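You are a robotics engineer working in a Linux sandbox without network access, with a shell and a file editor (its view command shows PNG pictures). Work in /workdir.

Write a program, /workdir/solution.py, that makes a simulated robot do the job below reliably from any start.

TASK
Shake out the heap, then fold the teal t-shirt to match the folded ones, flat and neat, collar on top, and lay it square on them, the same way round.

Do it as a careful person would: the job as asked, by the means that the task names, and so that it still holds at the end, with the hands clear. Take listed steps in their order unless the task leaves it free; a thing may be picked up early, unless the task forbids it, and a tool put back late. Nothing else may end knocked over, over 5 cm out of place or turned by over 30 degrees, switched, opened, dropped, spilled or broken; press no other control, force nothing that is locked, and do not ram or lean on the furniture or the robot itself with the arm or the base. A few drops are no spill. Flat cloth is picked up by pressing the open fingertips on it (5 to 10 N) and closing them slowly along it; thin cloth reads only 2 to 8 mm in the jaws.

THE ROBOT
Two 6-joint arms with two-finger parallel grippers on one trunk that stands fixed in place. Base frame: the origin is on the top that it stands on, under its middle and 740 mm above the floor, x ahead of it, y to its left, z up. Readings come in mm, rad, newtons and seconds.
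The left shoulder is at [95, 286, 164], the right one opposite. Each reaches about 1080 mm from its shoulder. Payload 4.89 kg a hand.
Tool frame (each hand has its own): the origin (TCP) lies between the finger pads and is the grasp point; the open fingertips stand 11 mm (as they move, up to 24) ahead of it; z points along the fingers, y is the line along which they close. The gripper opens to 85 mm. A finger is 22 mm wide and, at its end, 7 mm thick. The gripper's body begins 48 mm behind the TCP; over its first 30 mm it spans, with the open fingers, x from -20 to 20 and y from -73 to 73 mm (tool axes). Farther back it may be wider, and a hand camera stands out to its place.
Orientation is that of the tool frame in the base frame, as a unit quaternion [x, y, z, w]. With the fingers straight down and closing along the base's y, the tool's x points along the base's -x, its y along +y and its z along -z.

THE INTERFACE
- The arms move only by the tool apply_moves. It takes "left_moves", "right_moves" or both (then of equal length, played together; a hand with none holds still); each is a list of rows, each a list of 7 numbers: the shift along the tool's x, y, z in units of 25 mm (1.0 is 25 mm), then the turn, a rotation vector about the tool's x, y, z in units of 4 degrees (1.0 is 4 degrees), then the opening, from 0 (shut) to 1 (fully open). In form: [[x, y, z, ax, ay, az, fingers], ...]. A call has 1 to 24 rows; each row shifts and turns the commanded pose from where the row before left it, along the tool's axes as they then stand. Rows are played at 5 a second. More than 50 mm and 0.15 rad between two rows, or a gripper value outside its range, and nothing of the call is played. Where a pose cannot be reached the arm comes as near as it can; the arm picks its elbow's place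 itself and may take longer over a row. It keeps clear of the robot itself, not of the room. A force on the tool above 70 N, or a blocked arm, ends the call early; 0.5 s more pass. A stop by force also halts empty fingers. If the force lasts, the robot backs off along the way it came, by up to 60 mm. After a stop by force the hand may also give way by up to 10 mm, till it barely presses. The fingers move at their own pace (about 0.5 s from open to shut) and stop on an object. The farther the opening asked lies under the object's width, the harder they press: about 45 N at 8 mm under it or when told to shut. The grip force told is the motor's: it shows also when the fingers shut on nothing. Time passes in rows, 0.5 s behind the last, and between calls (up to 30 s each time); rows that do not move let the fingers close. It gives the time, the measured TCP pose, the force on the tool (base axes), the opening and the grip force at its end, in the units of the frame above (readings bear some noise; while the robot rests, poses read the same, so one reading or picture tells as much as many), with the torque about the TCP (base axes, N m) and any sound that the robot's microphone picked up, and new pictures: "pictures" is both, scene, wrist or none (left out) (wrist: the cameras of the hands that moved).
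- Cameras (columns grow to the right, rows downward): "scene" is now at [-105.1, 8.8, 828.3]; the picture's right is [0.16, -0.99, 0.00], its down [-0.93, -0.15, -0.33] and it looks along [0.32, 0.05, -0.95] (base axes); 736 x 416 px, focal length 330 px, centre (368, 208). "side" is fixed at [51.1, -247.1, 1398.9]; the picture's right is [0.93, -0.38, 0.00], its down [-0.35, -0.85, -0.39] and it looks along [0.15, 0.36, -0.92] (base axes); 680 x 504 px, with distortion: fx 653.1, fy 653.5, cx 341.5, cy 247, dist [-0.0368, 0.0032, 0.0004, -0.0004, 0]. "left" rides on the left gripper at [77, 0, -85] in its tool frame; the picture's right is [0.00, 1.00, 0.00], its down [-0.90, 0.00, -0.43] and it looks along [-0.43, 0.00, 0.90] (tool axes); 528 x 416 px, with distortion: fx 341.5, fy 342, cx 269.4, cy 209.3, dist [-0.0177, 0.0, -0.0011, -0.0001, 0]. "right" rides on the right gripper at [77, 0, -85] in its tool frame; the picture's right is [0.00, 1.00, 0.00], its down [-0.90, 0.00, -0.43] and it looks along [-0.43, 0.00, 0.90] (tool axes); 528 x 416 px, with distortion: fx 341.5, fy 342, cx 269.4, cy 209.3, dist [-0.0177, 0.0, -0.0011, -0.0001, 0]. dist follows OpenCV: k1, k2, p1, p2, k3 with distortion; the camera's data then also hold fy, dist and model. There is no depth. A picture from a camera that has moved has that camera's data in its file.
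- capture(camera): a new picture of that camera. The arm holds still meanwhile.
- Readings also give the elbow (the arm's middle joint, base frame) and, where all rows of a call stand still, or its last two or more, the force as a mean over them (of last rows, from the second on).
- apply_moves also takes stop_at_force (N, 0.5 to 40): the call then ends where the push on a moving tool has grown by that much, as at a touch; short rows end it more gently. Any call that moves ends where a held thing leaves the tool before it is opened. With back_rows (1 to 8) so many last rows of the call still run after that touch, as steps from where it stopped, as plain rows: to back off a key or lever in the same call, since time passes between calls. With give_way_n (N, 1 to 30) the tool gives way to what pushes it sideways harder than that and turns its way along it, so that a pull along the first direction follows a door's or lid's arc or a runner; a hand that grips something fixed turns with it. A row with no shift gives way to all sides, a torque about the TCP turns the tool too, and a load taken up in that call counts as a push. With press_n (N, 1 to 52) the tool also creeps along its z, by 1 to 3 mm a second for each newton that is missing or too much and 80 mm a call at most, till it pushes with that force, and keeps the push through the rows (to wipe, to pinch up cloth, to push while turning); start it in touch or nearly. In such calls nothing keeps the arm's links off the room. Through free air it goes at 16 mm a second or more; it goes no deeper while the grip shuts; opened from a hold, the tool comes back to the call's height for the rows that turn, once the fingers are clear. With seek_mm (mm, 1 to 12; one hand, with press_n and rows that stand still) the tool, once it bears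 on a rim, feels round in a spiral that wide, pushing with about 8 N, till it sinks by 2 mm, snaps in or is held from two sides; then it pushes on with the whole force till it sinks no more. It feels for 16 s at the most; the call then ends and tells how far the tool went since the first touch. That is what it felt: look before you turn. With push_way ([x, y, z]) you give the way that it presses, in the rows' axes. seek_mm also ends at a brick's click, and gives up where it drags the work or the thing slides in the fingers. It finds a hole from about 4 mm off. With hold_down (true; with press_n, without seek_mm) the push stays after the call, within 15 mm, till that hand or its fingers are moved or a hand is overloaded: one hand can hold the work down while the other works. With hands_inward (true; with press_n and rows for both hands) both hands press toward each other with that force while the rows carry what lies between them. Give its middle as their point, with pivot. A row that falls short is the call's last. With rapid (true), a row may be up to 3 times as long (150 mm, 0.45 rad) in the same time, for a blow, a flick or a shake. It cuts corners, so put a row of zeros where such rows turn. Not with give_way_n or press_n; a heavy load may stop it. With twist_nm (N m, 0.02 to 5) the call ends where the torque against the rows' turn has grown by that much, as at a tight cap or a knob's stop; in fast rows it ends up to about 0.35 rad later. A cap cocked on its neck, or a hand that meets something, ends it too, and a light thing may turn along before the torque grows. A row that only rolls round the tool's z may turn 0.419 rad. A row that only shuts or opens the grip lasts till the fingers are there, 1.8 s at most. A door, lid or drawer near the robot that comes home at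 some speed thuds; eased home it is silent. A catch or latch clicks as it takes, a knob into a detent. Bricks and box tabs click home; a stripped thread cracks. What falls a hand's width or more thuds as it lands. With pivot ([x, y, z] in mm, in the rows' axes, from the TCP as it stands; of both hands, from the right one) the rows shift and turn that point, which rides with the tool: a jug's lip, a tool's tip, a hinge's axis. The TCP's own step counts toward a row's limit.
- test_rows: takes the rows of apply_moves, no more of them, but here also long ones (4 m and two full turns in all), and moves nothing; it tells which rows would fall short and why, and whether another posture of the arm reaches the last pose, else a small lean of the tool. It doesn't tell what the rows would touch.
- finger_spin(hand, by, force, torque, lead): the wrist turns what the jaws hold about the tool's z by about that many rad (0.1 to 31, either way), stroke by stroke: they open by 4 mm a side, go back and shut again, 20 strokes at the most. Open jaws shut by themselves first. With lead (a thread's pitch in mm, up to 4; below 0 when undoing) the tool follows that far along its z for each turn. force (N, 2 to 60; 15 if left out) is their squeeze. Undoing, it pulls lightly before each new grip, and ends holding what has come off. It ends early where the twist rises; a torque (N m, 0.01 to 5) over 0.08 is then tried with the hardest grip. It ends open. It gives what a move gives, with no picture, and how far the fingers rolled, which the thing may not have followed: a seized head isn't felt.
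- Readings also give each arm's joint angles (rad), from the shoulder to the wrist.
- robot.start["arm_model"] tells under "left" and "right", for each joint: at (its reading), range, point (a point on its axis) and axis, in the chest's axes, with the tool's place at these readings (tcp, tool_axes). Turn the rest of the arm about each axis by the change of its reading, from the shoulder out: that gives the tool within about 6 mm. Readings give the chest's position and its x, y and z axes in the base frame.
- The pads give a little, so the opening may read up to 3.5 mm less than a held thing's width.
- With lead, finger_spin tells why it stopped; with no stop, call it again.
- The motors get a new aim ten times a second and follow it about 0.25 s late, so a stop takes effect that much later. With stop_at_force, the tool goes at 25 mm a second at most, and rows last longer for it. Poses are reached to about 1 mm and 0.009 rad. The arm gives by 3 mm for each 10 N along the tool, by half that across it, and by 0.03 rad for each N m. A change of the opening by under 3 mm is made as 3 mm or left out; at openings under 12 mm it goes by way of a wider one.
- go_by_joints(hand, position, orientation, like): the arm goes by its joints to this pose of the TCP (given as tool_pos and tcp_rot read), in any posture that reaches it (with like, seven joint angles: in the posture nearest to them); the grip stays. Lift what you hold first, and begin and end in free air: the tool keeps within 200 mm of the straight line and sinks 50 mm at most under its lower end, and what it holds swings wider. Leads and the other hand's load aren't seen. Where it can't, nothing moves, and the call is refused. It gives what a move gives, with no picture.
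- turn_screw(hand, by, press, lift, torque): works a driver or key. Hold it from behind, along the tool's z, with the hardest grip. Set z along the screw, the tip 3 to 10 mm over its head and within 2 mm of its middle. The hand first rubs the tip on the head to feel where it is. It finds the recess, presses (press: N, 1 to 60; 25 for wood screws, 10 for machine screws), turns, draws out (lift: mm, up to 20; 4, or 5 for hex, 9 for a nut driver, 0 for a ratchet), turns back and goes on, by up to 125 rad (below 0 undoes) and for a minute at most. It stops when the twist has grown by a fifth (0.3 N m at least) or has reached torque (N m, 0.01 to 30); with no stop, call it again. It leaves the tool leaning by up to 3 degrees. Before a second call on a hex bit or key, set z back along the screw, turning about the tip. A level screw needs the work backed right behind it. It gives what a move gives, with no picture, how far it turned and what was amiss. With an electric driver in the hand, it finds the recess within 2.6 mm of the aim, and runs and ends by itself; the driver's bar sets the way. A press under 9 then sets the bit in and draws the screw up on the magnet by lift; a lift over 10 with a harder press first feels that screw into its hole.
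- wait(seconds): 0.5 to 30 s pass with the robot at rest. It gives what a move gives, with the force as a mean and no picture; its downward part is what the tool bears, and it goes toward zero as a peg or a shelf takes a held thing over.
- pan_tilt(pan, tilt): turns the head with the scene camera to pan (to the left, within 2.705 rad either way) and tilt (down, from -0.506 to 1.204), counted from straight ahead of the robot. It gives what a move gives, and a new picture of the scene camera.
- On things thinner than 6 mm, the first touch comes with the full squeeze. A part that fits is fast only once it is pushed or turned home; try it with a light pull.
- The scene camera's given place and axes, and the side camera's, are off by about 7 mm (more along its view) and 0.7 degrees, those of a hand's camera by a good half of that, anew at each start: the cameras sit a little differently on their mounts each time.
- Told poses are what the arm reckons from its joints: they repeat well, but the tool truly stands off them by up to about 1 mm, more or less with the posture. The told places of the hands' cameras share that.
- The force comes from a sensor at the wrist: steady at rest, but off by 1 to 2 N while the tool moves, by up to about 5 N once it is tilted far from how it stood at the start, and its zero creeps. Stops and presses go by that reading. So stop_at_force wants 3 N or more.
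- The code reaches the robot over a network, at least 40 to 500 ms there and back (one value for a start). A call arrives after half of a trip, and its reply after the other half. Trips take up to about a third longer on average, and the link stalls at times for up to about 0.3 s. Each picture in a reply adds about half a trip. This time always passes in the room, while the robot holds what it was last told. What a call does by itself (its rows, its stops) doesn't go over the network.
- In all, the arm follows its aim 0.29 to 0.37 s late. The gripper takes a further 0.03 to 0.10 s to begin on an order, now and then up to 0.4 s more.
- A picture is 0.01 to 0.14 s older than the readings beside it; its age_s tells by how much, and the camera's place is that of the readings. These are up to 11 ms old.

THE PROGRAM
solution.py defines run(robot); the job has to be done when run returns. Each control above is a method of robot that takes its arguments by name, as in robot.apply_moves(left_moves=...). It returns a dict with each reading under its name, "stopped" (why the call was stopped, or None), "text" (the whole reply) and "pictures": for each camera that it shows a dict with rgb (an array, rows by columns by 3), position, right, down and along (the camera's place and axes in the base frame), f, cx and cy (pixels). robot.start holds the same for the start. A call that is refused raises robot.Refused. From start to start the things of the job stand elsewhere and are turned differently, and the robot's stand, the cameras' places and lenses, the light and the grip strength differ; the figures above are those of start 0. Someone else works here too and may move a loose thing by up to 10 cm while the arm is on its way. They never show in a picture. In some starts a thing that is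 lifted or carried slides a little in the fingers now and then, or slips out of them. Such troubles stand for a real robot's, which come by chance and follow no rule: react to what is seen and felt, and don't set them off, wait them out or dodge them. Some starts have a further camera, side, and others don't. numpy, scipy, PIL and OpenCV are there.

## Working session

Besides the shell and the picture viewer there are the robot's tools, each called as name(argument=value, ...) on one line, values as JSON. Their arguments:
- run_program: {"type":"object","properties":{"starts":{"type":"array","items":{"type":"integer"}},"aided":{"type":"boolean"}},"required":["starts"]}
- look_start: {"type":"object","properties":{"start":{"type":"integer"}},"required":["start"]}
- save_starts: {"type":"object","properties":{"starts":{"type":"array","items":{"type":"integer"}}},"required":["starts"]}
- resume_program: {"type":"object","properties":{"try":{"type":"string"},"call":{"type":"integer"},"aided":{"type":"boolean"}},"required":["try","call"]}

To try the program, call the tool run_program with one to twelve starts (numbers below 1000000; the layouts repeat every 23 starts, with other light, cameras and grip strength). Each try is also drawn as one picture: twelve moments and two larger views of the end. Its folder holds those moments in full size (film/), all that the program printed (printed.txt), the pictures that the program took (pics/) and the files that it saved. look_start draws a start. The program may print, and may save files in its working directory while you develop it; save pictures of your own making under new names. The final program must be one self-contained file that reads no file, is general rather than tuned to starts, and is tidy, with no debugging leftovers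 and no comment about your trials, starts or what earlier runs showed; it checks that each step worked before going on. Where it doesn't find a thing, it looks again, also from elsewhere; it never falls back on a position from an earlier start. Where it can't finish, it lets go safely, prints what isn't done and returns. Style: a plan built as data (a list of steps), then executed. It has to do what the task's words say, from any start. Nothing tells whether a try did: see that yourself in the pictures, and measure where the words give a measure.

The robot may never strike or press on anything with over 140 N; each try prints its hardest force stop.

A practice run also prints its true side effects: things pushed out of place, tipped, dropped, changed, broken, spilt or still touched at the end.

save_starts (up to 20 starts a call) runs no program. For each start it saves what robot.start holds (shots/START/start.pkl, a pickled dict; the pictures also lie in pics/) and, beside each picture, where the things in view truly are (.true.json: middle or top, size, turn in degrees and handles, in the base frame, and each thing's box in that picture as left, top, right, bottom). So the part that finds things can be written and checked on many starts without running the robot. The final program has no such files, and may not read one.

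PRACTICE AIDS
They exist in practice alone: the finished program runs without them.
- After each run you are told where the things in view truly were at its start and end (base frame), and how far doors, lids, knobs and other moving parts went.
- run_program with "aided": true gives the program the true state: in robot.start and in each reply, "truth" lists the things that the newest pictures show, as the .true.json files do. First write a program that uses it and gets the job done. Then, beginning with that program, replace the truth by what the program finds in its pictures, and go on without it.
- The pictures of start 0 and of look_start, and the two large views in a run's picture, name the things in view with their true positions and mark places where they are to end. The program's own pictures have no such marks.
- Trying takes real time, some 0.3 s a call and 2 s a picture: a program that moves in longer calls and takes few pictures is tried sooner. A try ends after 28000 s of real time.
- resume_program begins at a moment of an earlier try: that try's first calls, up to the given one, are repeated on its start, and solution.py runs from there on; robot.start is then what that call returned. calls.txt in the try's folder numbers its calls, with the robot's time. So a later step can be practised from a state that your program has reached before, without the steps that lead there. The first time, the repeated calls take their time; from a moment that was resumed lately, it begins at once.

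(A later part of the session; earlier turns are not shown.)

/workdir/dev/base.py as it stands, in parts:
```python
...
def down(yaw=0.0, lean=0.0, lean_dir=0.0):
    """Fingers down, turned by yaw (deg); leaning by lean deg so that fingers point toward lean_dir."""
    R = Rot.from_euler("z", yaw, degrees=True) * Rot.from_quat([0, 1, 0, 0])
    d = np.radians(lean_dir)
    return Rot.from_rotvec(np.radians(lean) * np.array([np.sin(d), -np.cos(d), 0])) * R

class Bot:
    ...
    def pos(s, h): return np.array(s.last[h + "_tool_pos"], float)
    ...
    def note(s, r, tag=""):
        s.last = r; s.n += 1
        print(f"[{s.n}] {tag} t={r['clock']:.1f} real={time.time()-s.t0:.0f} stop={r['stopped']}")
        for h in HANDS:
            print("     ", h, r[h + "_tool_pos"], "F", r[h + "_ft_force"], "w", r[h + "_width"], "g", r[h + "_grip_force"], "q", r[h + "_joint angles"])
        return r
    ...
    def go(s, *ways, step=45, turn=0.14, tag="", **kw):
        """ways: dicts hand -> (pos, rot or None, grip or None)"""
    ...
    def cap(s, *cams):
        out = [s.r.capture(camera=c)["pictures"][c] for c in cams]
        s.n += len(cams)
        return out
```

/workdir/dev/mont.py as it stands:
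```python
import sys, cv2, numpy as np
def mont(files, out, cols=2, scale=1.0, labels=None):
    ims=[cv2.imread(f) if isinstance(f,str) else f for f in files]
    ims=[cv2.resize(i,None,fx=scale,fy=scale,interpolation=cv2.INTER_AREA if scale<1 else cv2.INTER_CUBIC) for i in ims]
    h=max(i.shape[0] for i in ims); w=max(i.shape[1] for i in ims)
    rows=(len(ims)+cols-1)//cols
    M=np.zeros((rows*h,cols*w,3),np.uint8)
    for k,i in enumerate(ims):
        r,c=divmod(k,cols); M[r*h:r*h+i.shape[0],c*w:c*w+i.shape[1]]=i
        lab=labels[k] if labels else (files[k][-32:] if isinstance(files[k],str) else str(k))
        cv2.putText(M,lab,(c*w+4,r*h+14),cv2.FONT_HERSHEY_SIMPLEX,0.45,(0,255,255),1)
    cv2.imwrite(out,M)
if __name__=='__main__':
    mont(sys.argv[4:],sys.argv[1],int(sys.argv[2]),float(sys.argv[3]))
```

View /workdir/runs/003_start11/film.png

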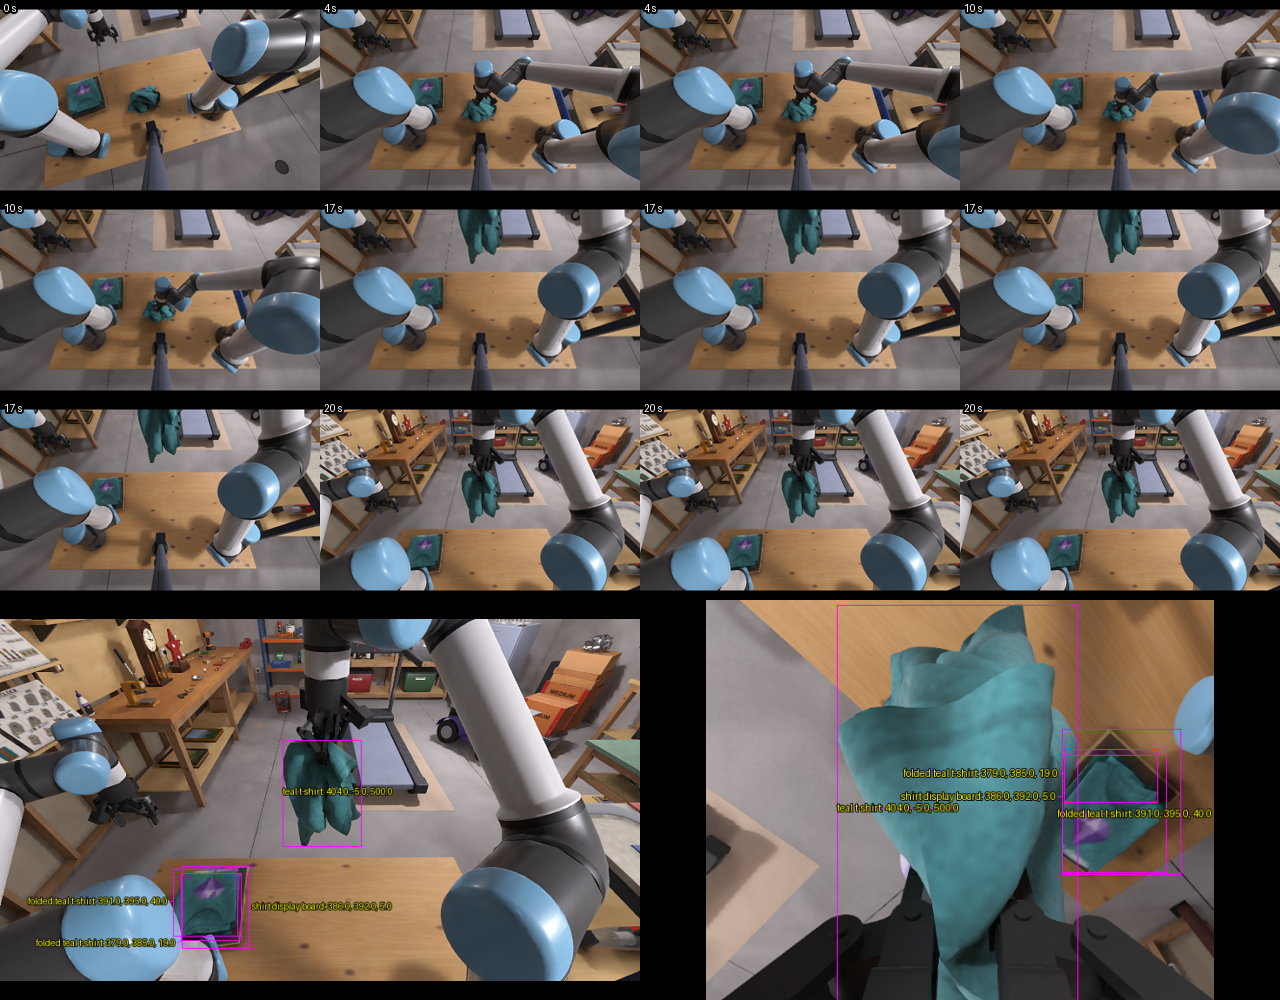

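View /workdir/dev/a.png

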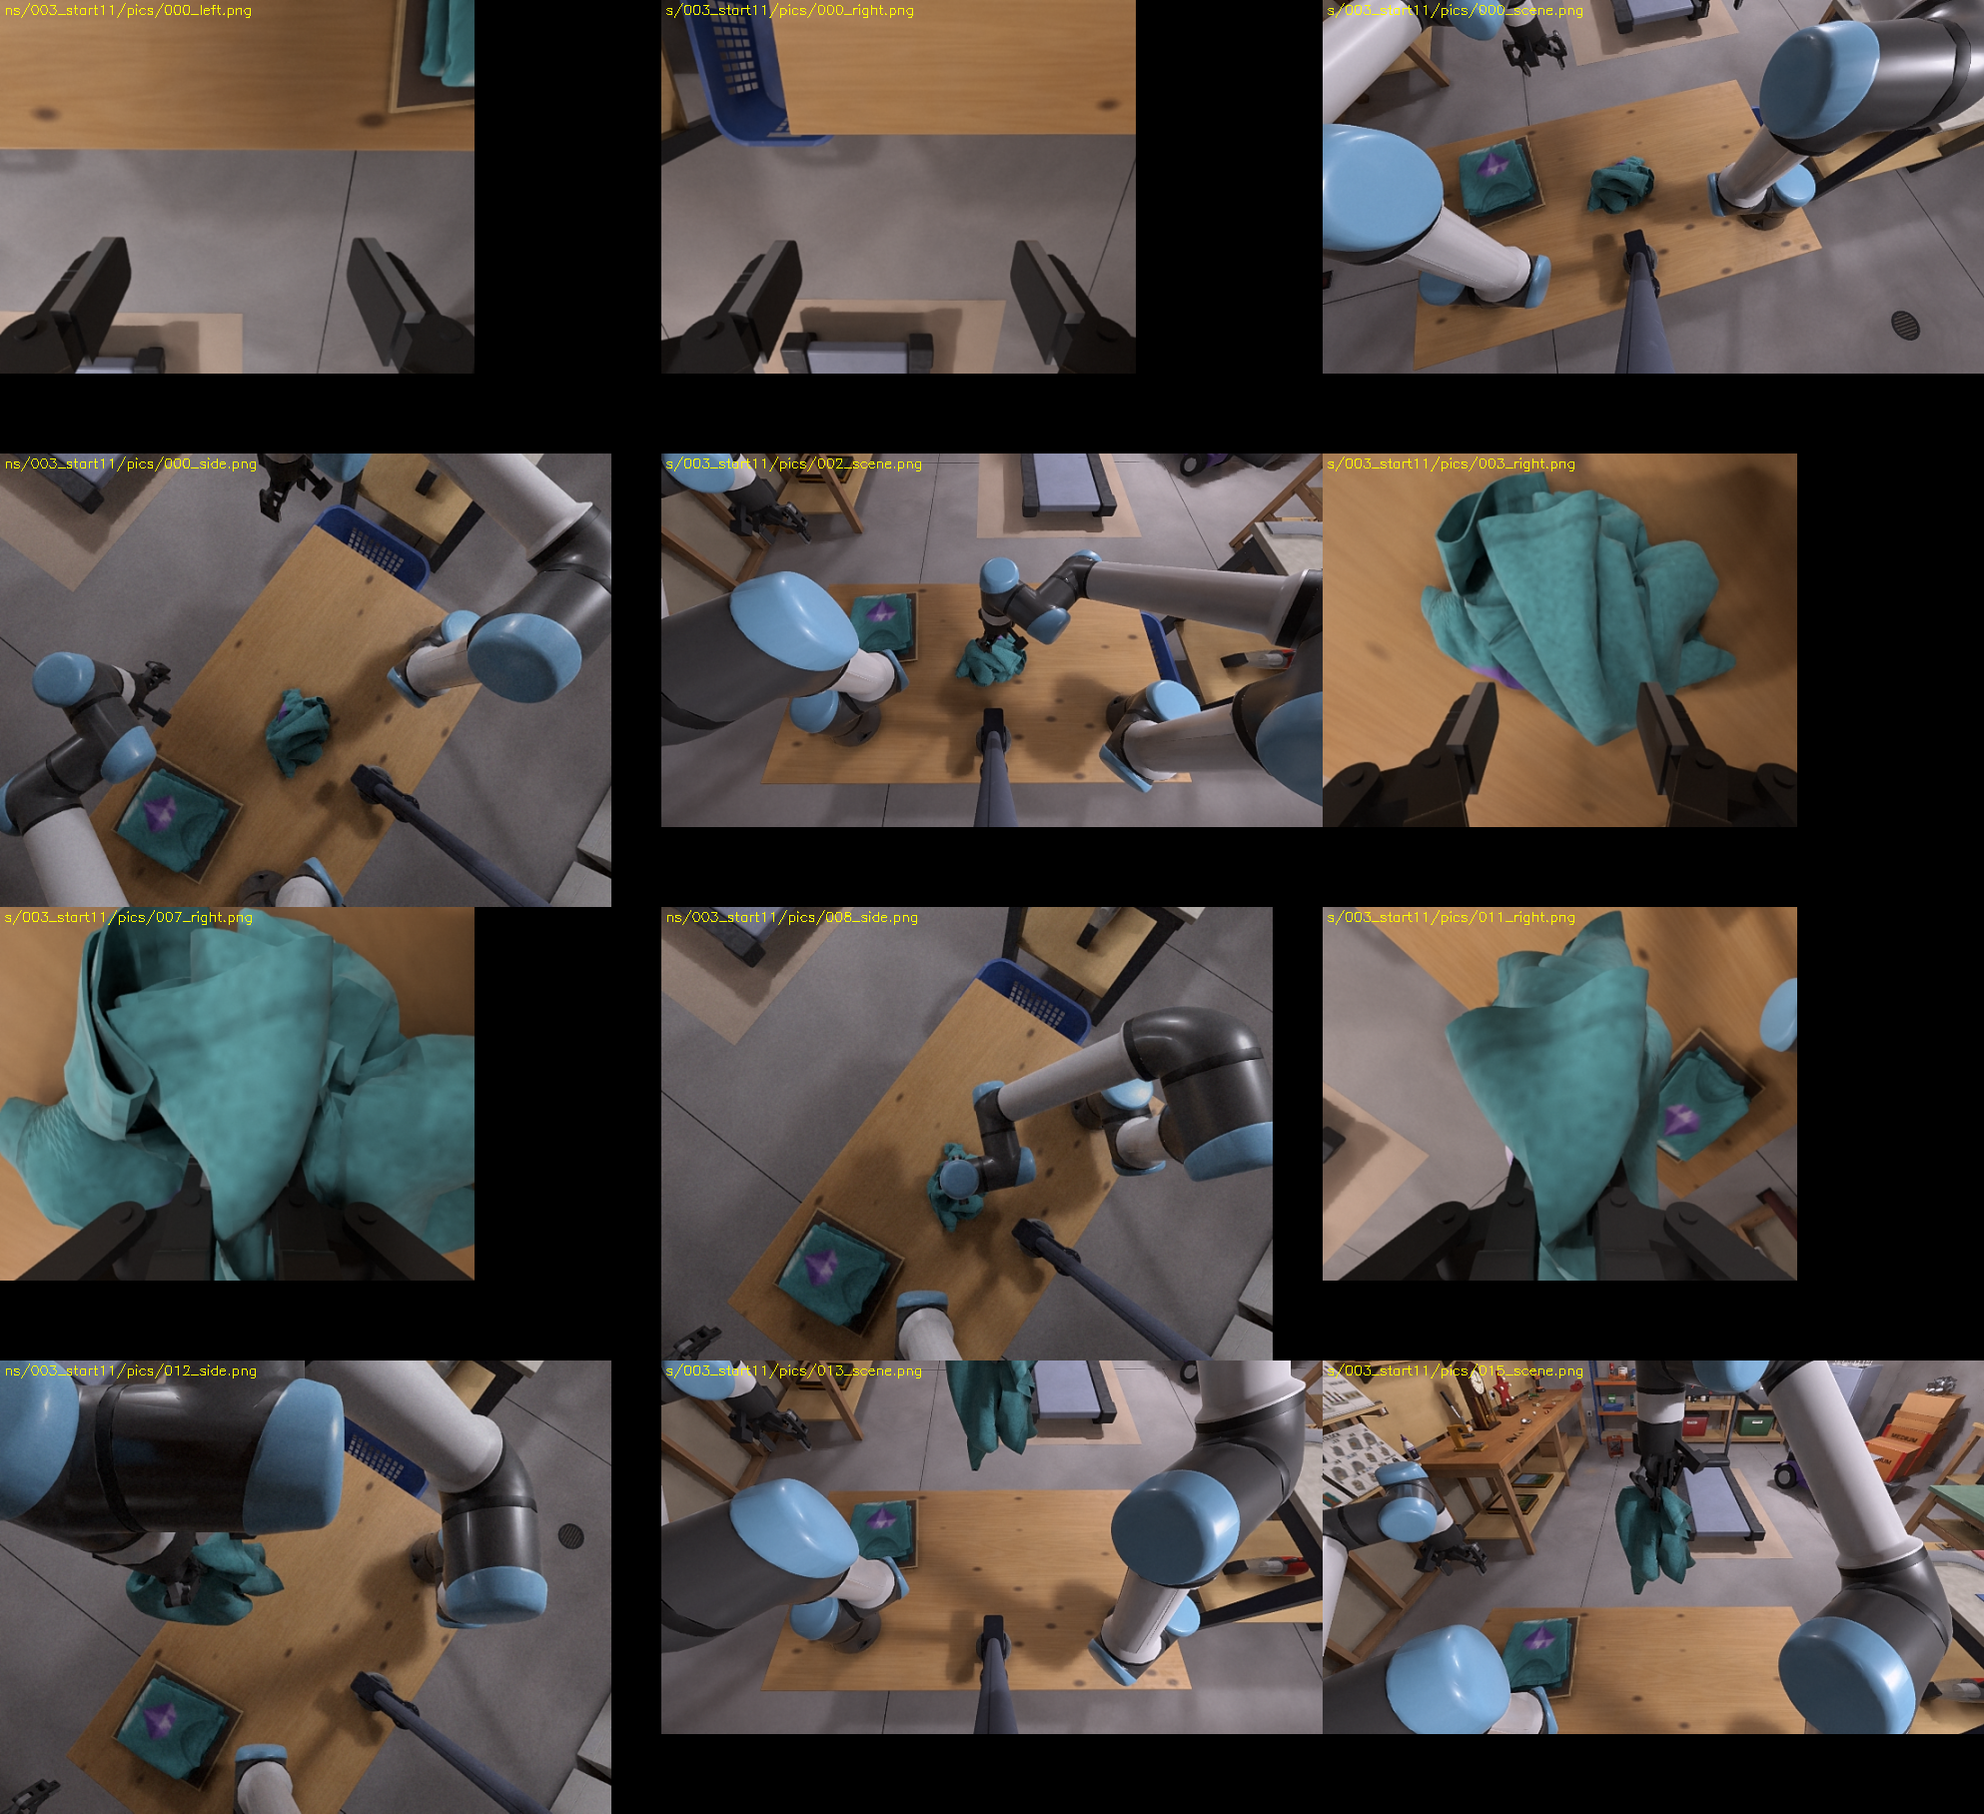

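```bash
cd /workdir; cat > dev/kin.py <<'E'
import numpy as np
from scipy.spatial.transform import Rotation as Rot
SIDE = {"left": 1.0, "right": -1.0}
UPPER, FORE, OFFSET, WRIST, TOOL, SHOULDER_Z = 425.0, 392.0, 134.0, 100.0, 242.0, 164.0
LO = np.array([-2.967, -1.658, 0.035, -1.152, -2.967, -3.054]); HI = np.array([2.967, 1.955, 2.862, 4.765, 2.967, 3.054])
def fk(hand, q):
    """q: 6 joints -> tcp, R, dict of points"""
    s = SIDE[hand]; base = np.array([60, 420 * s, SHOULDER_Z]); yaw = -s * q[0]
    h = np.array([np.cos(yaw), np.sin(yaw), 0]); inw = -s * np.array([-h[1], h[0], 0]); z = np.array([0, 0, 1.0])
    el = base + UPPER * (np.sin(q[1]) * h + np.cos(q[1]) * z)
    w1 = el + FORE * (np.sin(q[1] + q[2]) * h + np.cos(q[1] + q[2]) * z)
    phi = q[1] + q[2] - q[3]
    a5 = np.cos(phi) * h - np.sin(phi) * z; n = -np.sin(phi) * h - np.cos(phi) * z
    w2 = w1 + OFFSET * inw; w3 = w2 + WRIST * a5
    tz = np.sin(q[4]) * n + np.cos(q[4]) * inw
    x0 = -a5; y0 = np.cross(tz, x0); a = -s * q[5]
    tx = np.cos(a) * x0 + np.sin(a) * y0
    R = np.stack([tx, np.cross(tz, tx), tz], 1)
    return w3 + TOOL * tz, R, dict(base=base, sh=base + 138 * inw, el_in=el + 138 * inw, el=el + 7 * inw, w1=w1 + 7 * inw, w2=w2, w3=w3)
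def ik(hand, p, R, flip=1):
    s = SIDE[hand]; base = np.array([60, 420 * s, SHOULDER_Z]); z = np.array([0, 0, 1.0])
    tz = R[:, 2]; w = np.asarray(p, float) - TOOL * tz - base
    r = np.hypot(w[0], w[1])
    if r < OFFSET + 1: return None
    yaw = np.arctan2(w[1], w[0]) + s * np.arcsin(OFFSET / r)
    h = np.array([np.cos(yaw), np.sin(yaw), 0]); inw = -s * np.array([-h[1], h[0], 0])
    q4 = flip * np.arccos(np.clip(tz @ inw, -1, 1))
    phi = np.arctan2(-flip * (tz @ h), -flip * tz[2])
    a5 = np.cos(phi) * h - np.sin(phi) * z
    u, v = w @ h - WRIST * np.cos(phi), w[2] + WRIST * np.sin(phi)
    c = (u * u + v * v - UPPER ** 2 - FORE ** 2) / (2 * UPPER * FORE)
    if abs(c) > 1: return None
    q2 = np.arccos(c); q1 = np.arctan2(u, v) - np.arctan2(FORE * np.sin(q2), UPPER + FORE * c)
    x0 = -a5; y0 = np.cross(tz, x0)
    return np.array([-s * yaw, q1, q2, q1 + q2 - phi, q4, -s * np.arctan2(R[:, 0] @ y0, R[:, 0] @ x0)])
E
cd dev; python3 - <<'E'
from kin import *; from base import down; import pickle
np.set_printoptions(precision=3,suppress=True)
for i in range(3):
    d=pickle.load(open(f'/workdir/shots/{i}/start.pkl','rb'))
    for h in SIDE:
        q=np.delete(d[h+'_joint angles'],2); p,R,_=fk(h,q)
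        print(p-d[h+'_tool_pos'],(Rot.from_matrix(R).inv()*Rot.from_quat(d[h+'_tcp_rot'])).magnitude(), ik(h,d[h+'_tool_pos'],Rot.from_quat(d[h+'_tcp_rot']).as_matrix())-q)
print(ik('right',[256.7,-9.6,41],down(45).as_matrix()))
print(down(0,90,60).as_matrix())
for p in [(380,0,850),(380,0,750),(380,0,500),(380,0,300),(380,0,200),(250,0,200),(250,0,850)]:
    for lean in (60,80):
        for d in (45,60):
            print(p,lean,d,ik('right',p,down(d,lean,d).as_matrix()))
E
```

```text
[ 0.353 -0.143 -0.218] 0.0022454152779095107 [-0.001 -0.001  0.001  0.001 -0.     0.001]
[0.547 0.021 0.25 ] 0.0020103439408841162 [ 0.    -0.     0.    -0.002 -0.     0.   ]
[-0.042  0.321 -0.767] 0.002010343940883895 [ 0.    -0.001 -0.001  0.001 -0.     0.   ]
[-0.183 -0.521 -0.644] 0.0020103439408841735 [ 0.001  0.    -0.002 -0.002 -0.    -0.001]
[ 0.372 -0.319  0.87 ] 0.0020103439408841162 [-0.001  0.     0.001 -0.    -0.    -0.001]
[-0.126 -0.319 -0.174] 0.0010205306320831072 [ 0.     0.    -0.     0.001 -0.     0.   ]
[0.825 0.191 2.245 2.436 1.571 0.04 ]
[[-0.75  -0.433  0.5  ]
 [ 0.433  0.25   0.866]
 [-0.5    0.866 -0.   ]]
(380, 0, 850) 60 45 [ 0.577 -0.036  0.75   1.752  1.391 -0.105]
(380, 0, 850) 60 60 [ 0.406 -0.041  0.735  1.641  1.027 -0.357]
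(380, 0, 850) 80 45 [ 0.555 -0.203  1.198  2.387  1.344 -0.041]
(380, 0, 850) 80 60 [ 0.342 -0.212  1.202  2.333  0.878 -0.147]
(380, 0, 750) 60 45 [ 0.577 -0.218  1.236  2.055  1.391 -0.105]
(380, 0, 750) 60 60 [ 0.406 -0.229  1.228  1.946  1.027 -0.357]
(380, 0, 750) 80 45 [ 0.555 -0.307  1.554  2.639  1.344 -0.041]
(380, 0, 750) 80 60 [ 0.342 -0.318  1.559  2.584  0.878 -0.147]
(380, 0, 500) 60 45 [ 0.577 -0.36   1.999  2.677  1.391 -0.105]
(380, 0, 500) 60 60 [ 0.406 -0.381  1.999  2.565  1.027 -0.357]
(380, 0, 500) 80 45 [ 0.555 -0.306  2.203  3.289  1.344 -0.041]
(380, 0, 500) 80 60 [ 0.342 -0.321  2.21   3.232  0.878 -0.147]
(380, 0, 300) 60 45 [ 0.577 -0.143  2.405  3.299  1.391 -0.105]
(380, 0, 300) 60 60 [ 0.406 -0.176  2.414  3.185  1.027 -0.357]
(380, 0, 300) 80 45 [ 0.555  0.123  2.509  4.023  1.344 -0.041]
(380, 0, 300) 80 60 [ 0.342  0.109  2.521  3.973  0.878 -0.147]
(380, 0, 200) 60 45 [ 0.577  0.15   2.52   3.708  1.391 -0.105]
(380, 0, 200) 60 60 [ 0.406  0.117  2.536  3.6    1.027 -0.357]
(380, 0, 200) 80 45 [ 0.555  0.514  2.54   4.445  1.344 -0.041]
(380, 0, 200) 80 60 [ 0.342  0.508  2.553  4.404  0.878 -0.147]
(250, 0, 200) 60 45 [0.909 0.05  2.647 3.741 1.678 0.062]
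(250, 0, 200) 60 60 [ 0.67  -0.02   2.711  3.706  1.246 -0.195]
(250, 0, 200) 80 45 [0.926 0.507 2.66  4.562 1.709 0.025]
(250, 0, 200) 80 60 [ 0.613  0.521  2.748  4.647  1.143 -0.08 ]
(250, 0, 850) 60 45 [ 0.909 -0.147  0.846  1.743  1.678  0.062]
(250, 0, 850) 60 60 [ 0.67  -0.198  0.876  1.693  1.246 -0.195]
(250, 0, 850) 80 45 [ 0.926 -0.3    1.264  2.358  1.709  0.025]
(250, 0, 850) 80 60 [ 0.613 -0.369  1.302  2.312  1.143 -0.08 ]
```

```bash
cd /workdir; cat > dev/e2.py <<'E'
def tee(r):
    for t in r.get("truth", []) if isinstance(r.get("truth"), list) else r["truth"]["things"]:
        if t["name"] == "teal t-shirt":
            print("   TRUTH", t); return t
def side_rot(h, lean=80, d=50):
    d = -d if h == "left" else d
    return down(d, lean, d)
def run(robot):
    b = Bot(robot)
    t = tee(robot.start)
    c = np.array(t["centre"]); C = np.array([max(c[0], 330), c[1] * 0.3])
    b.go({"right": ((c[0], c[1], 110), down(45), 0.45), "left": ((520, 330, 380), side_rot("left"))}, tag="above")
    b.go({"right": ((c[0], c[1], 62),)}, step=25, tag="down")
    b.go({"right": (None, None, 0)}, tag="shut")
    b.go({"right": ((*C, 400), side_rot("right", 40))}, {"right": ((*C, 780), side_rot("right"))}, tag="lift")
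    hold, free = "right", "left"
    for k in range(2):
        r = b.note(robot.pan_tilt(pan=0, tilt=0.6))
        t = tee(r)
        low = min(np.array(t["own_corners"]), key=lambda p: p[2]) + [0, 0, 25]
        R = side_rot(free); z = R.apply([0, 0, 1])
        b.go({free: (low - 130 * z, R, 1)}, tag="near", pictures="both")
        t = tee(b.last)
        low = min(np.array(t["own_corners"]), key=lambda p: p[2]) + [0, 0, 25]
        b.go({free: (low + 8 * z, R, 1)}, step=35, tag="in")
        b.cap(free)
        b.go({free: (None, None, 0)}, tag="shut")
        b.cap(free)
        s = 1 if free == "left" else -1
        if k == 0:
            b.go({free: ((C[0], C[1] + 130 * s, 620),), hold: ((C[0], C[1] - 130 * s, 620),)}, tag="level", pictures="scene")
            b.go({hold: (None, None, 1)}, tag="open")
            b.go({free: ((*C, 800),), hold: ((C[0] + 50, C[1] - 300 * s, 450),)}, tag="swap")
            hold, free = free, hold
        else:
            d = np.linalg.norm(b.pos(free) - b.pos(hold)) / 2 - 15
            b.go({free: ((C[0], C[1] + d * s, 550),), hold: ((C[0], C[1] - d * s, 550),)}, tag="level", pictures="scene")
            tee(b.last)
E
cat dev/base.py dev/e2.py > solution.py
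```

```text
(no output)
```

run_program(starts=[11,17,6], aided=true)

```text
start 11: the program ran to its end; ended at 30 s after 20 calls; force stops 0; side effects: pressed on the robot itself with the arm or base; picture: runs/004_start11/film.png
truly, at the start (base frame, mm): teal t-shirt middle [256.0, 0.0, 30.0], its own corners (two of the hem, then the upper outer ends) [[185.0, 40.0, 2.0], [237.0, -25.0, 5.0], [222.0, -80.0, 1.0], [224.0, 101.0, 1.0]], the middle of its top edge [345.0, -49.0, 9.0], 18% lying open; folded teal t-shirt middle [391.0, 395.0, 40.0], turned 98.0 degrees; folded teal t-shirt middle [379.0, 385.0, 19.0], turned 95.0 degrees; shirt display board middle [386.0, 392.0, 5.0], turned 97.0 degrees
truly, at the end (base frame, mm): teal t-shirt middle [318.0, 6.0, 22.0], its own corners (two of the hem, then the upper outer ends) [[304.0, -45.0, 5.0], [325.0, -46.0, 16.0], [326.0, -49.0, 1.0], [250.0, 50.0, 1.0]], the middle of its top edge [451.0, 55.0, 2.0], 23% lying open
.049, -0.965, 0.0, 2.073, 0.007, 0.386, -2.69]
      right [333.4, -30.0, 746.6] F [-0.5, 0.5, -2.0] w 85.1 g 0.1 q [0.445, -0.452, 0.0, 1.651, 2.583, 1.143, -0.08]
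[14]  t=23.7 real=103 stop=None
      left [353.1, 211.0, 450.5] F [3.0, 0.3, -0.6] w 0.0 g 18.4 q [-1.049, -0.965, 0.0, 2.073, 0.005, 0.384, -2.691]
      right [333.5, -30.0, 746.7] F [-0.9, 0.5, -1.9] w 85.1 g 0.0 q [0.445, -0.452, 0.0, 1.648, 2.58, 1.143, -0.08]
   TRUTH {'name': 'teal t-shirt', 'centre': [318.0, 6.0, 22.0], 'corners': [[462.0, 43.0, 3.0], [357.0, 120.0, 10.0], [200.0, -73.0, 25.0], [229.0, -132.0, 6.0]], 'top_z': 70.0, 'own_corners': [[304.0, -45.0, 5.0], [325.0, -46.0, 16.0], [326.0, -49.0, 1.0], [250.0, 50.0, 1.0]], 'lies_open': 0.23, 'neck': [451.0, 55.0, 2.0]}
[15] near t=26.3 real=106 stop=None
      left [353.0, 210.9, 450.5] F [3.2, 0.7, -0.4] w 0.0 g 18.6 q [-1.049, -0.965, 0.0, 2.073, 0.005, 0.386, -2.691]
      right [284.3, -94.8, 363.4] F [-1.1, 0.8, -1.6] w 85.1 g 0.1 q [0.094, -0.766, 0.0, 2.766, 3.335, 0.801, -0.168]
   TRUTH {'name': 'teal t-shirt', 'centre': [318.0, 6.0, 22.0], 'corners': [[462.0, 43.0, 3.0], [357.0, 120.0, 10.0], [200.0, -73.0, 25.0], [229.0, -132.0, 6.0]], 'top_z': 70.0, 'own_corners': [[304.0, -45.0, 5.0], [325.0, -46.0, 16.0], [326.0, -49.0, 1.0], [250.0, 50.0, 1.0]], 'lies_open': 0.23, 'neck': [451.0, 55.0, 2.0]}
[16] in t=27.4 real=107 stop=None
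      left [353.0, 210.9, 450.5] F [3.2, 0.3, -0.5] w 0.0 g 18.6 q [-1.049, -0.965, 0.0, 2.073, 0.005, 0.386, -2.691]
      right [284.5, -94.8, 361.6] F [-0.6, 1.0, -1.4] w 85.1 g 0.1 q [0.094, -0.764, 0.0, 2.77, 3.337, 0.799, -0.171]
[18] shut t=29.0 real=109 stop=None
      left [353.0, 210.9, 450.5] F [3.1, 0.4, -0.5] w 0.0 g 18.9 q [-1.049, -0.965, 0.0, 2.073, 0.005, 0.386, -2.691]
      right [284.5, -94.7, 361.5] F [-0.8, 1.1, -1.3] w 0.0 g 18.7 q [0.094, -0.764, 0.0, 2.77, 3.337, 0.799, -0.171]
[20] level t=30.1 real=111 stop=None
      left [353.2, 210.3, 452.1] F [2.8, -0.1, -0.2] w 0.0 g 18.4 q [-1.04, -0.965, 0.0, 2.07, 0.012, 0.377, -2.683]
      right [293.6, -105.2, 399.5] F [-1.2, 1.2, -2.4] w 0.0 g 18.3 q [-0.037, -0.906, 0.0, 2.686, 3.072, 0.674, -0.222]
   TRUTH {'name': 'teal t-shirt', 'centre': [318.0, 6.0, 22.0], 'corners': [[462.0, 43.0, 3.0], [357.0, 120.0, 10.0], [200.0, -73.0, 25.0], [229.0, -132.0, 6.0]], 'top_z': 70.0, 'own_corners': [[304.0, -45.0, 5.0], [325.0, -46.0, 16.0], [326.0, -49.0, 1.0], [250.0, 50.0, 1.0]], 'lies_open': 0.23, 'neck': [451.0, 55.0, 2.0]}

start 17: the program ran to its end; ended at 32 s after 20 calls; force stops 0; side effects: none; picture: runs/004_start17/film.png
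truly, at the start (base frame, mm): teal t-shirt middle [235.0, 21.0, 30.0], its own corners (two of the hem, then the upper outer ends) [[203.0, 94.0, 2.0], [205.0, 12.0, 5.0], [160.0, -23.0, 1.0], [271.0, 119.0, 1.0]], the middle of its top edge [276.0, -73.0, 9.0], 18% lying open; folded teal t-shirt middle [433.0, 185.0, 40.0], turned 43.0 degrees; folded teal t-shirt middle [425.0, 190.0, 19.0], turned 40.0 degrees; shirt display board middle [427.0, 187.0, 5.0], turned 42.0 degrees
truly, at the end (base frame, mm): teal t-shirt middle [341.0, -21.0, 24.0], its own corners (two of the hem, then the upper outer ends) [[301.0, -6.0, 11.0], [328.0, -48.0, 8.0], [258.0, 26.0, 1.0], [294.0, 66.0, 1.0]], the middle of its top edge [425.0, 24.0, 10.0], 26% lying open
.075, -1.019, 0.808, -2.969]
      right [360.5, -183.8, 568.6] F [-0.6, -0.6, 1.3] w 84.7 g 0.1 q [-0.677, -0.986, 0.0, 2.016, 1.136, 0.176, -1.464]
[14]  t=23.5 real=114 stop=None
      left [334.8, 73.5, 703.0] F [-2.5, 0.4, 3.5] w 0.0 g 29.1 q [-1.494, -0.771, 0.0, 1.079, -1.021, 0.81, -2.972]
      right [360.6, -183.9, 568.4] F [-0.9, -0.6, 1.7] w 84.7 g 0.1 q [-0.677, -0.984, 0.0, 2.016, 1.138, 0.178, -1.464]
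   TRUTH {'name': 'teal t-shirt', 'centre': [341.0, -21.0, 24.0], 'corners': [[333.0, -166.0, 22.0], [477.0, -11.0, 2.0], [330.0, 129.0, 27.0], [207.0, -99.0, 13.0]], 'top_z': 81.0, 'own_corners': [[301.0, -6.0, 11.0], [328.0, -48.0, 8.0], [258.0, 26.0, 1.0], [294.0, 66.0, 1.0]], 'lies_open': 0.26, 'neck': [425.0, 24.0, 10.0]}
[15] near t=24.5 real=117 stop=None
      left [334.8, 73.5, 703.0] F [-2.8, 0.7, 3.5] w 0.0 g 29.6 q [-1.494, -0.771, 0.0, 1.079, -1.023, 0.812, -2.972]
      right [359.2, -182.9, 566.4] F [-0.8, -0.6, 1.5] w 84.7 g 0.0 q [-0.675, -0.991, 0.0, 2.023, 1.145, 0.178, -1.457]
   TRUTH {'name': 'teal t-shirt', 'centre': [341.0, -21.0, 24.0], 'corners': [[333.0, -166.0, 22.0], [477.0, -11.0, 2.0], [330.0, 129.0, 27.0], [207.0, -99.0, 13.0]], 'top_z': 81.0, 'own_corners': [[301.0, -6.0, 11.0], [328.0, -48.0, 8.0], [258.0, 26.0, 1.0], [294.0, 66.0, 1.0]], 'lies_open': 0.26, 'neck': [425.0, 24.0, 10.0]}
[16] in t=27.0 real=118 stop=None
      left [334.9, 73.6, 703.1] F [-2.6, 0.6, 3.3] w 0.0 g 29.1 q [-1.492, -0.771, 0.0, 1.079, -1.021, 0.81, -2.972]
      right [318.8, -93.1, 340.5] F [-0.6, -1.0, 1.6] w 84.7 g 0.0 q [0.091, -0.515, 0.0, 2.772, 3.581, 0.803, -0.175]
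[18] shut t=28.8 real=120 stop=None
      left [334.8, 73.5, 703.0] F [-2.4, 0.3, 3.5] w 0.0 g 29.2 q [-1.494, -0.771, 0.0, 1.079, -1.021, 0.812, -2.972]
      right [318.9, -93.2, 340.5] F [-0.7, -1.1, 1.2] w 0.0 g 31.0 q [0.089, -0.515, 0.0, 2.772, 3.58, 0.801, -0.175]
[20] level t=31.6 real=123 stop=None
      left [331.2, 171.9, 575.6] F [-2.9, 0.1, 3.6] w 0.0 g 29.3 q [-1.203, -0.883, 0.0, 1.667, -0.443, 0.532, -2.84]
      right [327.1, -157.0, 498.9] F [-0.4, -0.7, 0.9] w 0.0 g 30.8 q [-0.677, -1.185, 0.0, 2.199, 1.119, 0.178, -1.466]
   TRUTH {'name': 'teal t-shirt', 'centre': [341.0, -21.0, 24.0], 'corners': [[333.0, -166.0, 22.0], [477.0, -11.0, 2.0], [330.0, 129.0, 27.0], [207.0, -99.0, 13.0]], 'top_z': 81.0, 'own_corners': [[301.0, -6.0, 11.0], [328.0, -48.0, 8.0], [258.0, 26.0, 1.0], [294.0, 66.0, 1.0]], 'lies_open': 0.26, 'neck': [425.0, 24.0, 10.0]}

start 6: the program ran to its end; ended at 44 s after 20 calls; force stops 0; side effects: pressed on the robot itself with the arm or base; picture: runs/004_start6/film.png
truly, at the start (base frame, mm): teal t-shirt middle [234.0, 190.0, 30.0], its own corners (two of the hem, then the upper outer ends) [[313.0, 179.0, 2.0], [241.0, 220.0, 5.0], [235.0, 277.0, 1.0], [299.0, 108.0, 1.0]], the middle of its top edge [132.0, 203.0, 9.0], 18% lying open; folded teal t-shirt middle [168.0, -214.0, 40.0], turned -101.0 degrees; folded teal t-shirt middle [177.0, -218.0, 19.0], turned -104.0 degrees
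truly, at the end (base frame, mm): teal t-shirt middle [371.0, 33.0, 28.0], its own corners (two of the hem, then the upper outer ends) [[476.0, 127.0, 2.0], [319.0, 145.0, 2.0], [268.0, 31.0, 1.0], [470.0, 6.0, 3.0]], the middle of its top edge [347.0, 74.0, 1.0], 20% lying open
6.9 q [-1.44, -0.597, 0.0, 0.761, -1.133, 0.73, -2.937]
      right [367.4, -189.0, 507.2] F [-3.2, 2.7, -1.2] w 84.7 g 0.0 q [-0.67, -1.047, 0.0, 2.206, 1.332, 0.182, -1.396]
[14]  t=34.4 real=131 stop=None
      left [332.1, 78.1, 762.5] F [-0.1, -2.2, 2.0] w 0.0 g 27.6 q [-1.44, -0.6, 0.0, 0.771, -1.138, 0.731, -2.944]
      right [367.4, -189.0, 506.9] F [-3.2, 2.4, -1.0] w 84.7 g 0.1 q [-0.67, -1.047, 0.0, 2.208, 1.333, 0.183, -1.393]
   TRUTH {'name': 'teal t-shirt', 'centre': [371.0, 33.0, 28.0], 'corners': [[309.0, 143.0, 6.0], [281.0, -48.0, 10.0], [467.0, -35.0, 19.0], [467.0, 144.0, 8.0]], 'top_z': 96.0, 'own_corners': [[476.0, 127.0, 2.0], [319.0, 145.0, 2.0], [268.0, 31.0, 1.0], [470.0, 6.0, 3.0]], 'lies_open': 0.2, 'neck': [347.0, 74.0, 1.0]}
[15] near t=35.9 real=134 stop=None
      left [332.1, 78.1, 762.5] F [0.0, -2.2, 2.1] w 0.0 g 27.0 q [-1.44, -0.6, 0.0, 0.77, -1.138, 0.731, -2.944]
      right [363.9, -186.3, 497.8] F [-2.5, 2.9, -1.8] w 84.7 g 0.0 q [-0.672, -1.07, 0.0, 2.229, 1.318, 0.182, -1.407]
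   TRUTH {'name': 'teal t-shirt', 'centre': [371.0, 33.0, 28.0], 'corners': [[309.0, 143.0, 6.0], [281.0, -48.0, 10.0], [467.0, -35.0, 19.0], [467.0, 144.0, 8.0]], 'top_z': 96.0, 'own_corners': [[476.0, 127.0, 2.0], [319.0, 145.0, 2.0], [268.0, 31.0, 1.0], [470.0, 6.0, 3.0]], 'lies_open': 0.2, 'neck': [347.0, 74.0, 1.0]}
[16] in t=38.8 real=135 stop=None
      left [332.0, 78.1, 762.5] F [-0.1, -2.2, 2.5] w 0.0 g 26.6 q [-1.44, -0.6, 0.0, 0.77, -1.138, 0.73, -2.944]
      right [336.0, -117.4, 350.5] F [-3.5, 1.8, -1.3] w 84.7 g 0.0 q [-0.117, -0.656, 0.0, 2.77, 3.367, 0.607, -0.264]
[18] shut t=41.3 real=137 stop=None
      left [332.0, 78.1, 762.5] F [-0.2, -2.0, 2.1] w 0.0 g 27.4 q [-1.44, -0.6, 0.0, 0.771, -1.138, 0.73, -2.944]
      right [336.0, -117.4, 350.7] F [-3.3, 1.5, -1.2] w 0.0 g 26.8 q [-0.119, -0.658, 0.0, 2.768, 3.365, 0.606, -0.265]
[20] level t=43.9 real=140 stop=None
      left [332.4, 172.0, 658.8] F [0.5, -2.1, 2.3] w 0.0 g 26.7 q [-1.068, -0.745, 0.0, 1.391, -0.445, 0.384, -2.693]
      right [332.8, -139.0, 464.0] F [-3.3, 3.0, -2.5] w 0.0 g 27.2 q [-0.353, -1.011, 0.0, 2.506, 2.576, 0.387, -0.461]
   TRUTH {'name': 'teal t-shirt', 'centre': [371.0, 33.0, 28.0], 'corners': [[309.0, 143.0, 6.0], [281.0, -48.0, 10.0], [467.0, -35.0, 19.0], [467.0, 144.0, 8.0]], 'top_z': 96.0, 'own_corners': [[476.0, 127.0, 2.0], [319.0, 145.0, 2.0], [268.0, 31.0, 1.0], [470.0, 6.0, 3.0]], 'lies_open': 0.2, 'neck': [347.0, 74.0, 1.0]}
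```

```bash
cd /workdir; ls runs; for d in runs/00[4-9]*; do stat -c '%w %y %n' $d/solution.py $d/printed.txt; grep -v "^   *\(left\|right\)" $d/printed.txt | cut -c1-400; done
```

```text
003_start11
004_start11
004_start17
004_start6
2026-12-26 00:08:17.143867394 +0000 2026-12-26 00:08:17.146400687 +0000 runs/004_start11/solution.py
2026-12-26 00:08:17.457500350 +0000 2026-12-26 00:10:08.811872104 +0000 runs/004_start11/printed.txt
   TRUTH {'name': 'teal t-shirt', 'centre': [256.0, 0.0, 30.0], 'corners': [[356.0, -63.0, 6.0], [281.0, 98.0, 9.0], [189.0, 116.0, 15.0], [219.0, -99.0, 13.0]], 'top_z': 88.0, 'own_corners': [[185.0, 40.0, 2.0], [237.0, -25.0, 5.0], [222.0, -80.0, 1.0], [224.0, 101.0, 1.0]], 'lies_open': 0.18, 'neck': [345.0, -49.0, 9.0]}
[1] above t=3.5 real=4 stop=None
[2] down t=4.6 real=9 stop=None
[3] shut t=6.4 real=20 stop=None
[4] lift t=10.7 real=47 stop=None
[5]  t=12.2 real=54 stop=None
   TRUTH {'name': 'teal t-shirt', 'centre': [357.0, 39.0, 620.0], 'corners': [[462.0, 53.0, 483.0], [350.0, 129.0, 469.0], [279.0, -2.0, 526.0], [387.0, -28.0, 598.0]], 'top_z': 807.0, 'own_corners': [[330.0, 2.0, 584.0], [359.0, 12.0, 656.0], [379.0, -9.0, 494.0], [289.0, 38.0, 429.0]], 'lies_open': 0.11, 'neck': [448.0, 63.0, 480.0]}
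[6] near t=15.7 real=72 stop=stopped in row 6 (left hand): the arm was blocked (forearm on the robot's body); the commanded pose is now the measured one
   TRUTH {'name': 'teal t-shirt', 'centre': [357.0, 38.0, 619.0], 'corners': [[464.0, 50.0, 484.0], [352.0, 128.0, 468.0], [278.0, -1.0, 526.0], [386.0, -30.0, 598.0]], 'top_z': 807.0, 'own_corners': [[330.0, 2.0, 584.0], [359.0, 12.0, 656.0], [379.0, -11.0, 494.0], [290.0, 38.0, 429.0]], 'lies_open': 0.1, 'neck': [450.0, 60.0, 480.0]}
[7] in t=17.3 real=77 stop=stopped in row 2 (left hand): the arm was blocked (forearm on the robot's body); the commanded pose is now the measured one
[9] shut t=19.0 real=85 stop=None
[11] level t=19.8 real=89 stop=stopped in row 1 (left hand): the arm was blocked (arm near the robot's body); the commanded pose is now the measured one
[12] open t=21.4 real=99 stop=None
[13] swap t=22.4 real=102 stop=None
[14]  t=23.7 real=103 stop=None
   TRUTH {'name': 'teal t-shirt', 'centre': [318.0, 6.0, 22.0], 'corners': [[462.0, 43.0, 3.0], [357.0, 120.0, 10.0], [200.0, -73.0, 25.0], [229.0, -132.0, 6.0]], 'top_z': 70.0, 'own_corners': [[304.0, -45.0, 5.0], [325.0, -46.0, 16.0], [326.0, -49.0, 1.0], [250.0, 50.0, 1.0]], 'lies_open': 0.23, 'neck': [451.0, 55.0, 2.0]}
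[15] near t=26.3 real=106 stop=None
   TRUTH {'name': 'teal t-shirt', 'centre': [318.0, 6.0, 22.0], 'corners': [[462.0, 43.0, 3.0], [357.0, 120.0, 10.0], [200.0, -73.0, 25.0], [229.0, -132.0, 6.0]], 'top_z': 70.0, 'own_corners': [[304.0, -45.0, 5.0], [325.0, -46.0, 16.0], [326.0, -49.0, 1.0], [250.0, 50.0, 1.0]], 'lies_open': 0.23, 'neck': [451.0, 55.0, 2.0]}
[16] in t=27.4 real=107 stop=None
[18] shut t=29.0 real=109 stop=None
[20] level t=30.1 real=111 stop=None
   TRUTH {'name': 'teal t-shirt', 'centre': [318.0, 6.0, 22.0], 'corners': [[462.0, 43.0, 3.0], [357.0, 120.0, 10.0], [200.0, -73.0, 25.0], [229.0, -132.0, 6.0]], 'top_z': 70.0, 'own_corners': [[304.0, -45.0, 5.0], [325.0, -46.0, 16.0], [326.0, -49.0, 1.0], [250.0, 50.0, 1.0]], 'lies_open': 0.23, 'neck': [451.0, 55.0, 2.0]}
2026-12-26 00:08:15.919867342 +0000 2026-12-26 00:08:15.925904454 +0000 runs/004_start17/solution.py
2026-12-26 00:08:16.230473092 +0000 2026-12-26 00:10:19.811872568 +0000 runs/004_start17/printed.txt
   TRUTH {'name': 'teal t-shirt', 'centre': [235.0, 21.0, 30.0], 'corners': [[276.0, -91.0, 6.0], [314.0, 82.0, 9.0], [252.0, 153.0, 15.0], [145.0, -36.0, 13.0]], 'top_z': 88.0, 'own_corners': [[203.0, 94.0, 2.0], [205.0, 12.0, 5.0], [160.0, -23.0, 1.0], [271.0, 119.0, 1.0]], 'lies_open': 0.18, 'neck': [276.0, -73.0, 9.0]}
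[1] above t=3.2 real=3 stop=None
[2] down t=4.4 real=10 stop=None
[3] shut t=6.1 real=25 stop=None
[4] lift t=10.3 real=54 stop=None
[5]  t=11.8 real=63 stop=None
   TRUTH {'name': 'teal t-shirt', 'centre': [360.0, 49.0, 632.0], 'corners': [[439.0, 6.0, 499.0], [412.0, 124.0, 473.0], [270.0, 78.0, 556.0], [301.0, -1.0, 702.0]], 'top_z': 807.0, 'own_corners': [[329.0, 45.0, 599.0], [369.0, 38.0, 675.0], [298.0, 45.0, 512.0], [298.0, 93.0, 455.0]], 'lies_open': 0.11, 'neck': [408.0, 25.0, 475.0]}
[6] near t=13.9 real=76 stop=None
   TRUTH {'name': 'teal t-shirt', 'centre': [360.0, 50.0, 633.0], 'corners': [[440.0, 7.0, 500.0], [410.0, 125.0, 473.0], [269.0, 75.0, 556.0], [301.0, -1.0, 702.0]], 'top_z': 807.0, 'own_corners': [[329.0, 45.0, 599.0], [369.0, 38.0, 675.0], [298.0, 46.0, 513.0], [297.0, 91.0, 455.0]], 'lies_open': 0.11, 'neck': [408.0, 26.0, 476.0]}
[7] in t=15.0 real=81 stop=None
[9] shut t=16.7 real=88 stop=None
[11] level t=17.9 real=94 stop=None
[12] open t=19.5 real=108 stop=None
[13] swap t=22.4 real=113 stop=None
[14]  t=23.5 real=114 stop=None
   TRUTH {'name': 'teal t-shirt', 'centre': [341.0, -21.0, 24.0], 'corners': [[333.0, -166.0, 22.0], [477.0, -11.0, 2.0], [330.0, 129.0, 27.0], [207.0, -99.0, 13.0]], 'top_z': 81.0, 'own_corners': [[301.0, -6.0, 11.0], [328.0, -48.0, 8.0], [258.0, 26.0, 1.0], [294.0, 66.0, 1.0]], 'lies_open': 0.26, 'neck': [425.0, 24.0, 10.0]}
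[15] near t=24.5 real=117 stop=None
   TRUTH {'name': 'teal t-shirt', 'centre': [341.0, -21.0, 24.0], 'corners': [[333.0, -166.0, 22.0], [477.0, -11.0, 2.0], [330.0, 129.0, 27.0], [207.0, -99.0, 13.0]], 'top_z': 81.0, 'own_corners': [[301.0, -6.0, 11.0], [328.0, -48.0, 8.0], [258.0, 26.0, 1.0], [294.0, 66.0, 1.0]], 'lies_open': 0.26, 'neck': [425.0, 24.0, 10.0]}
[16] in t=27.0 real=118 stop=None
[18] shut t=28.8 real=120 stop=None
[20] level t=31.6 real=123 stop=None
   TRUTH {'name': 'teal t-shirt', 'centre': [341.0, -21.0, 24.0], 'corners': [[333.0, -166.0, 22.0], [477.0, -11.0, 2.0], [330.0, 129.0, 27.0], [207.0, -99.0, 13.0]], 'top_z': 81.0, 'own_corners': [[301.0, -6.0, 11.0], [328.0, -48.0, 8.0], [258.0, 26.0, 1.0], [294.0, 66.0, 1.0]], 'lies_open': 0.26, 'neck': [425.0, 24.0, 10.0]}
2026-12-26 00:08:19.283867484 +0000 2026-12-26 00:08:19.289963000 +0000 runs/004_start6/solution.py
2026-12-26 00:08:19.591370366 +0000 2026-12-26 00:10:40.067873422 +0000 runs/004_start6/printed.txt
   TRUTH {'name': 'teal t-shirt', 'centre': [234.0, 190.0, 30.0], 'corners': [[117.0, 212.0, 6.0], [246.0, 90.0, 9.0], [338.0, 107.0, 15.0], [231.0, 296.0, 13.0]], 'top_z': 88.0, 'own_corners': [[313.0, 179.0, 2.0], [241.0, 220.0, 5.0], [235.0, 277.0, 1.0], [299.0, 108.0, 1.0]], 'lies_open': 0.18, 'neck': [132.0, 203.0, 9.0]}
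[1] above t=3.6 real=3 stop=None
[2] down t=5.3 real=10 stop=None
[3] shut t=11.4 real=48 stop=None
[4] lift t=16.1 real=70 stop=None
[5]  t=18.0 real=77 stop=None
   TRUTH {'name': 'teal t-shirt', 'centre': [358.0, 84.0, 587.0], 'corners': [[279.0, 113.0, 694.0], [304.0, 24.0, 415.0], [468.0, 75.0, 447.0], [366.0, 169.0, 422.0]], 'top_z': 807.0, 'own_corners': [[431.0, 125.0, 644.0], [288.0, 133.0, 664.0], [301.0, 67.0, 411.0], [456.0, 81.0, 432.0]], 'lies_open': 0.1, 'neck': [335.0, 126.0, 414.0]}
[6] near t=20.4 real=88 stop=stopped in row 6 (left hand): the arm was blocked (forearm on the robot's body); the commanded pose is now the measured one
   TRUTH {'name': 'teal t-shirt', 'centre': [356.0, 84.0, 588.0], 'corners': [[278.0, 113.0, 694.0], [301.0, 22.0, 416.0], [465.0, 68.0, 446.0], [365.0, 169.0, 423.0]], 'top_z': 807.0, 'own_corners': [[430.0, 124.0, 644.0], [287.0, 133.0, 664.0], [300.0, 65.0, 411.0], [454.0, 76.0, 432.0]], 'lies_open': 0.1, 'neck': [334.0, 126.0, 415.0]}
[7] in t=22.7 real=95 stop=None
[9] shut t=25.3 real=104 stop=None
[11] level t=27.9 real=114 stop=None
[12] open t=30.1 real=125 stop=None
[13] swap t=32.9 real=130 stop=None
[14]  t=34.4 real=131 stop=None
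   TRUTH {'name': 'teal t-shirt', 'centre': [371.0, 33.0, 28.0], 'corners': [[309.0, 143.0, 6.0], [281.0, -48.0, 10.0], [467.0, -35.0, 19.0], [467.0, 144.0, 8.0]], 'top_z': 96.0, 'own_corners': [[476.0, 127.0, 2.0], [319.0, 145.0, 2.0], [268.0, 31.0, 1.0], [470.0, 6.0, 3.0]], 'lies_open': 0.2, 'neck': [347.0, 74.0, 1.0]}
[15] near t=35.9 real=134 stop=None
   TRUTH {'name': 'teal t-shirt', 'centre': [371.0, 33.0, 28.0], 'corners': [[309.0, 143.0, 6.0], [281.0, -48.0, 10.0], [467.0, -35.0, 19.0], [467.0, 144.0, 8.0]], 'top_z': 96.0, 'own_corners': [[476.0, 127.0, 2.0], [319.0, 145.0, 2.0], [268.0, 31.0, 1.0], [470.0, 6.0, 3.0]], 'lies_open': 0.2, 'neck': [347.0, 74.0, 1.0]}
[16] in t=38.8 real=135 stop=None
[18] shut t=41.3 real=137 stop=None
[20] level t=43.9 real=140 stop=None
   TRUTH {'name': 'teal t-shirt', 'centre': [371.0, 33.0, 28.0], 'corners': [[309.0, 143.0, 6.0], [281.0, -48.0, 10.0], [467.0, -35.0, 19.0], [467.0, 144.0, 8.0]], 'top_z': 96.0, 'own_corners': [[476.0, 127.0, 2.0], [319.0, 145.0, 2.0], [268.0, 31.0, 1.0], [470.0, 6.0, 3.0]], 'lies_open': 0.2, 'neck': [347.0, 74.0, 1.0]}
```

```bash
cd /workdir; ls runs/004_start17/pics | grep png | tr '\n' ' '; P=runs/004_start17/pics; python3 dev/mont.py dev/a.png 3 0.9 $(ls $P/*.png | sed -n 5,10p) $(ls runs/004_start11/pics/*scene.png | sed -n 3p) shots/0/pics/000_side.png shots/17/pics/000_side.png
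```

```text
000_left.png 000_right.png 000_scene.png 000_side.png 006_scene.png 007_left.png 007_scene.png 009_left.png 011_left.png 012_scene.png 015_scene.png 016_right.png 016_scene.png 018_right.png 020_right.png 021_scene.png 
```

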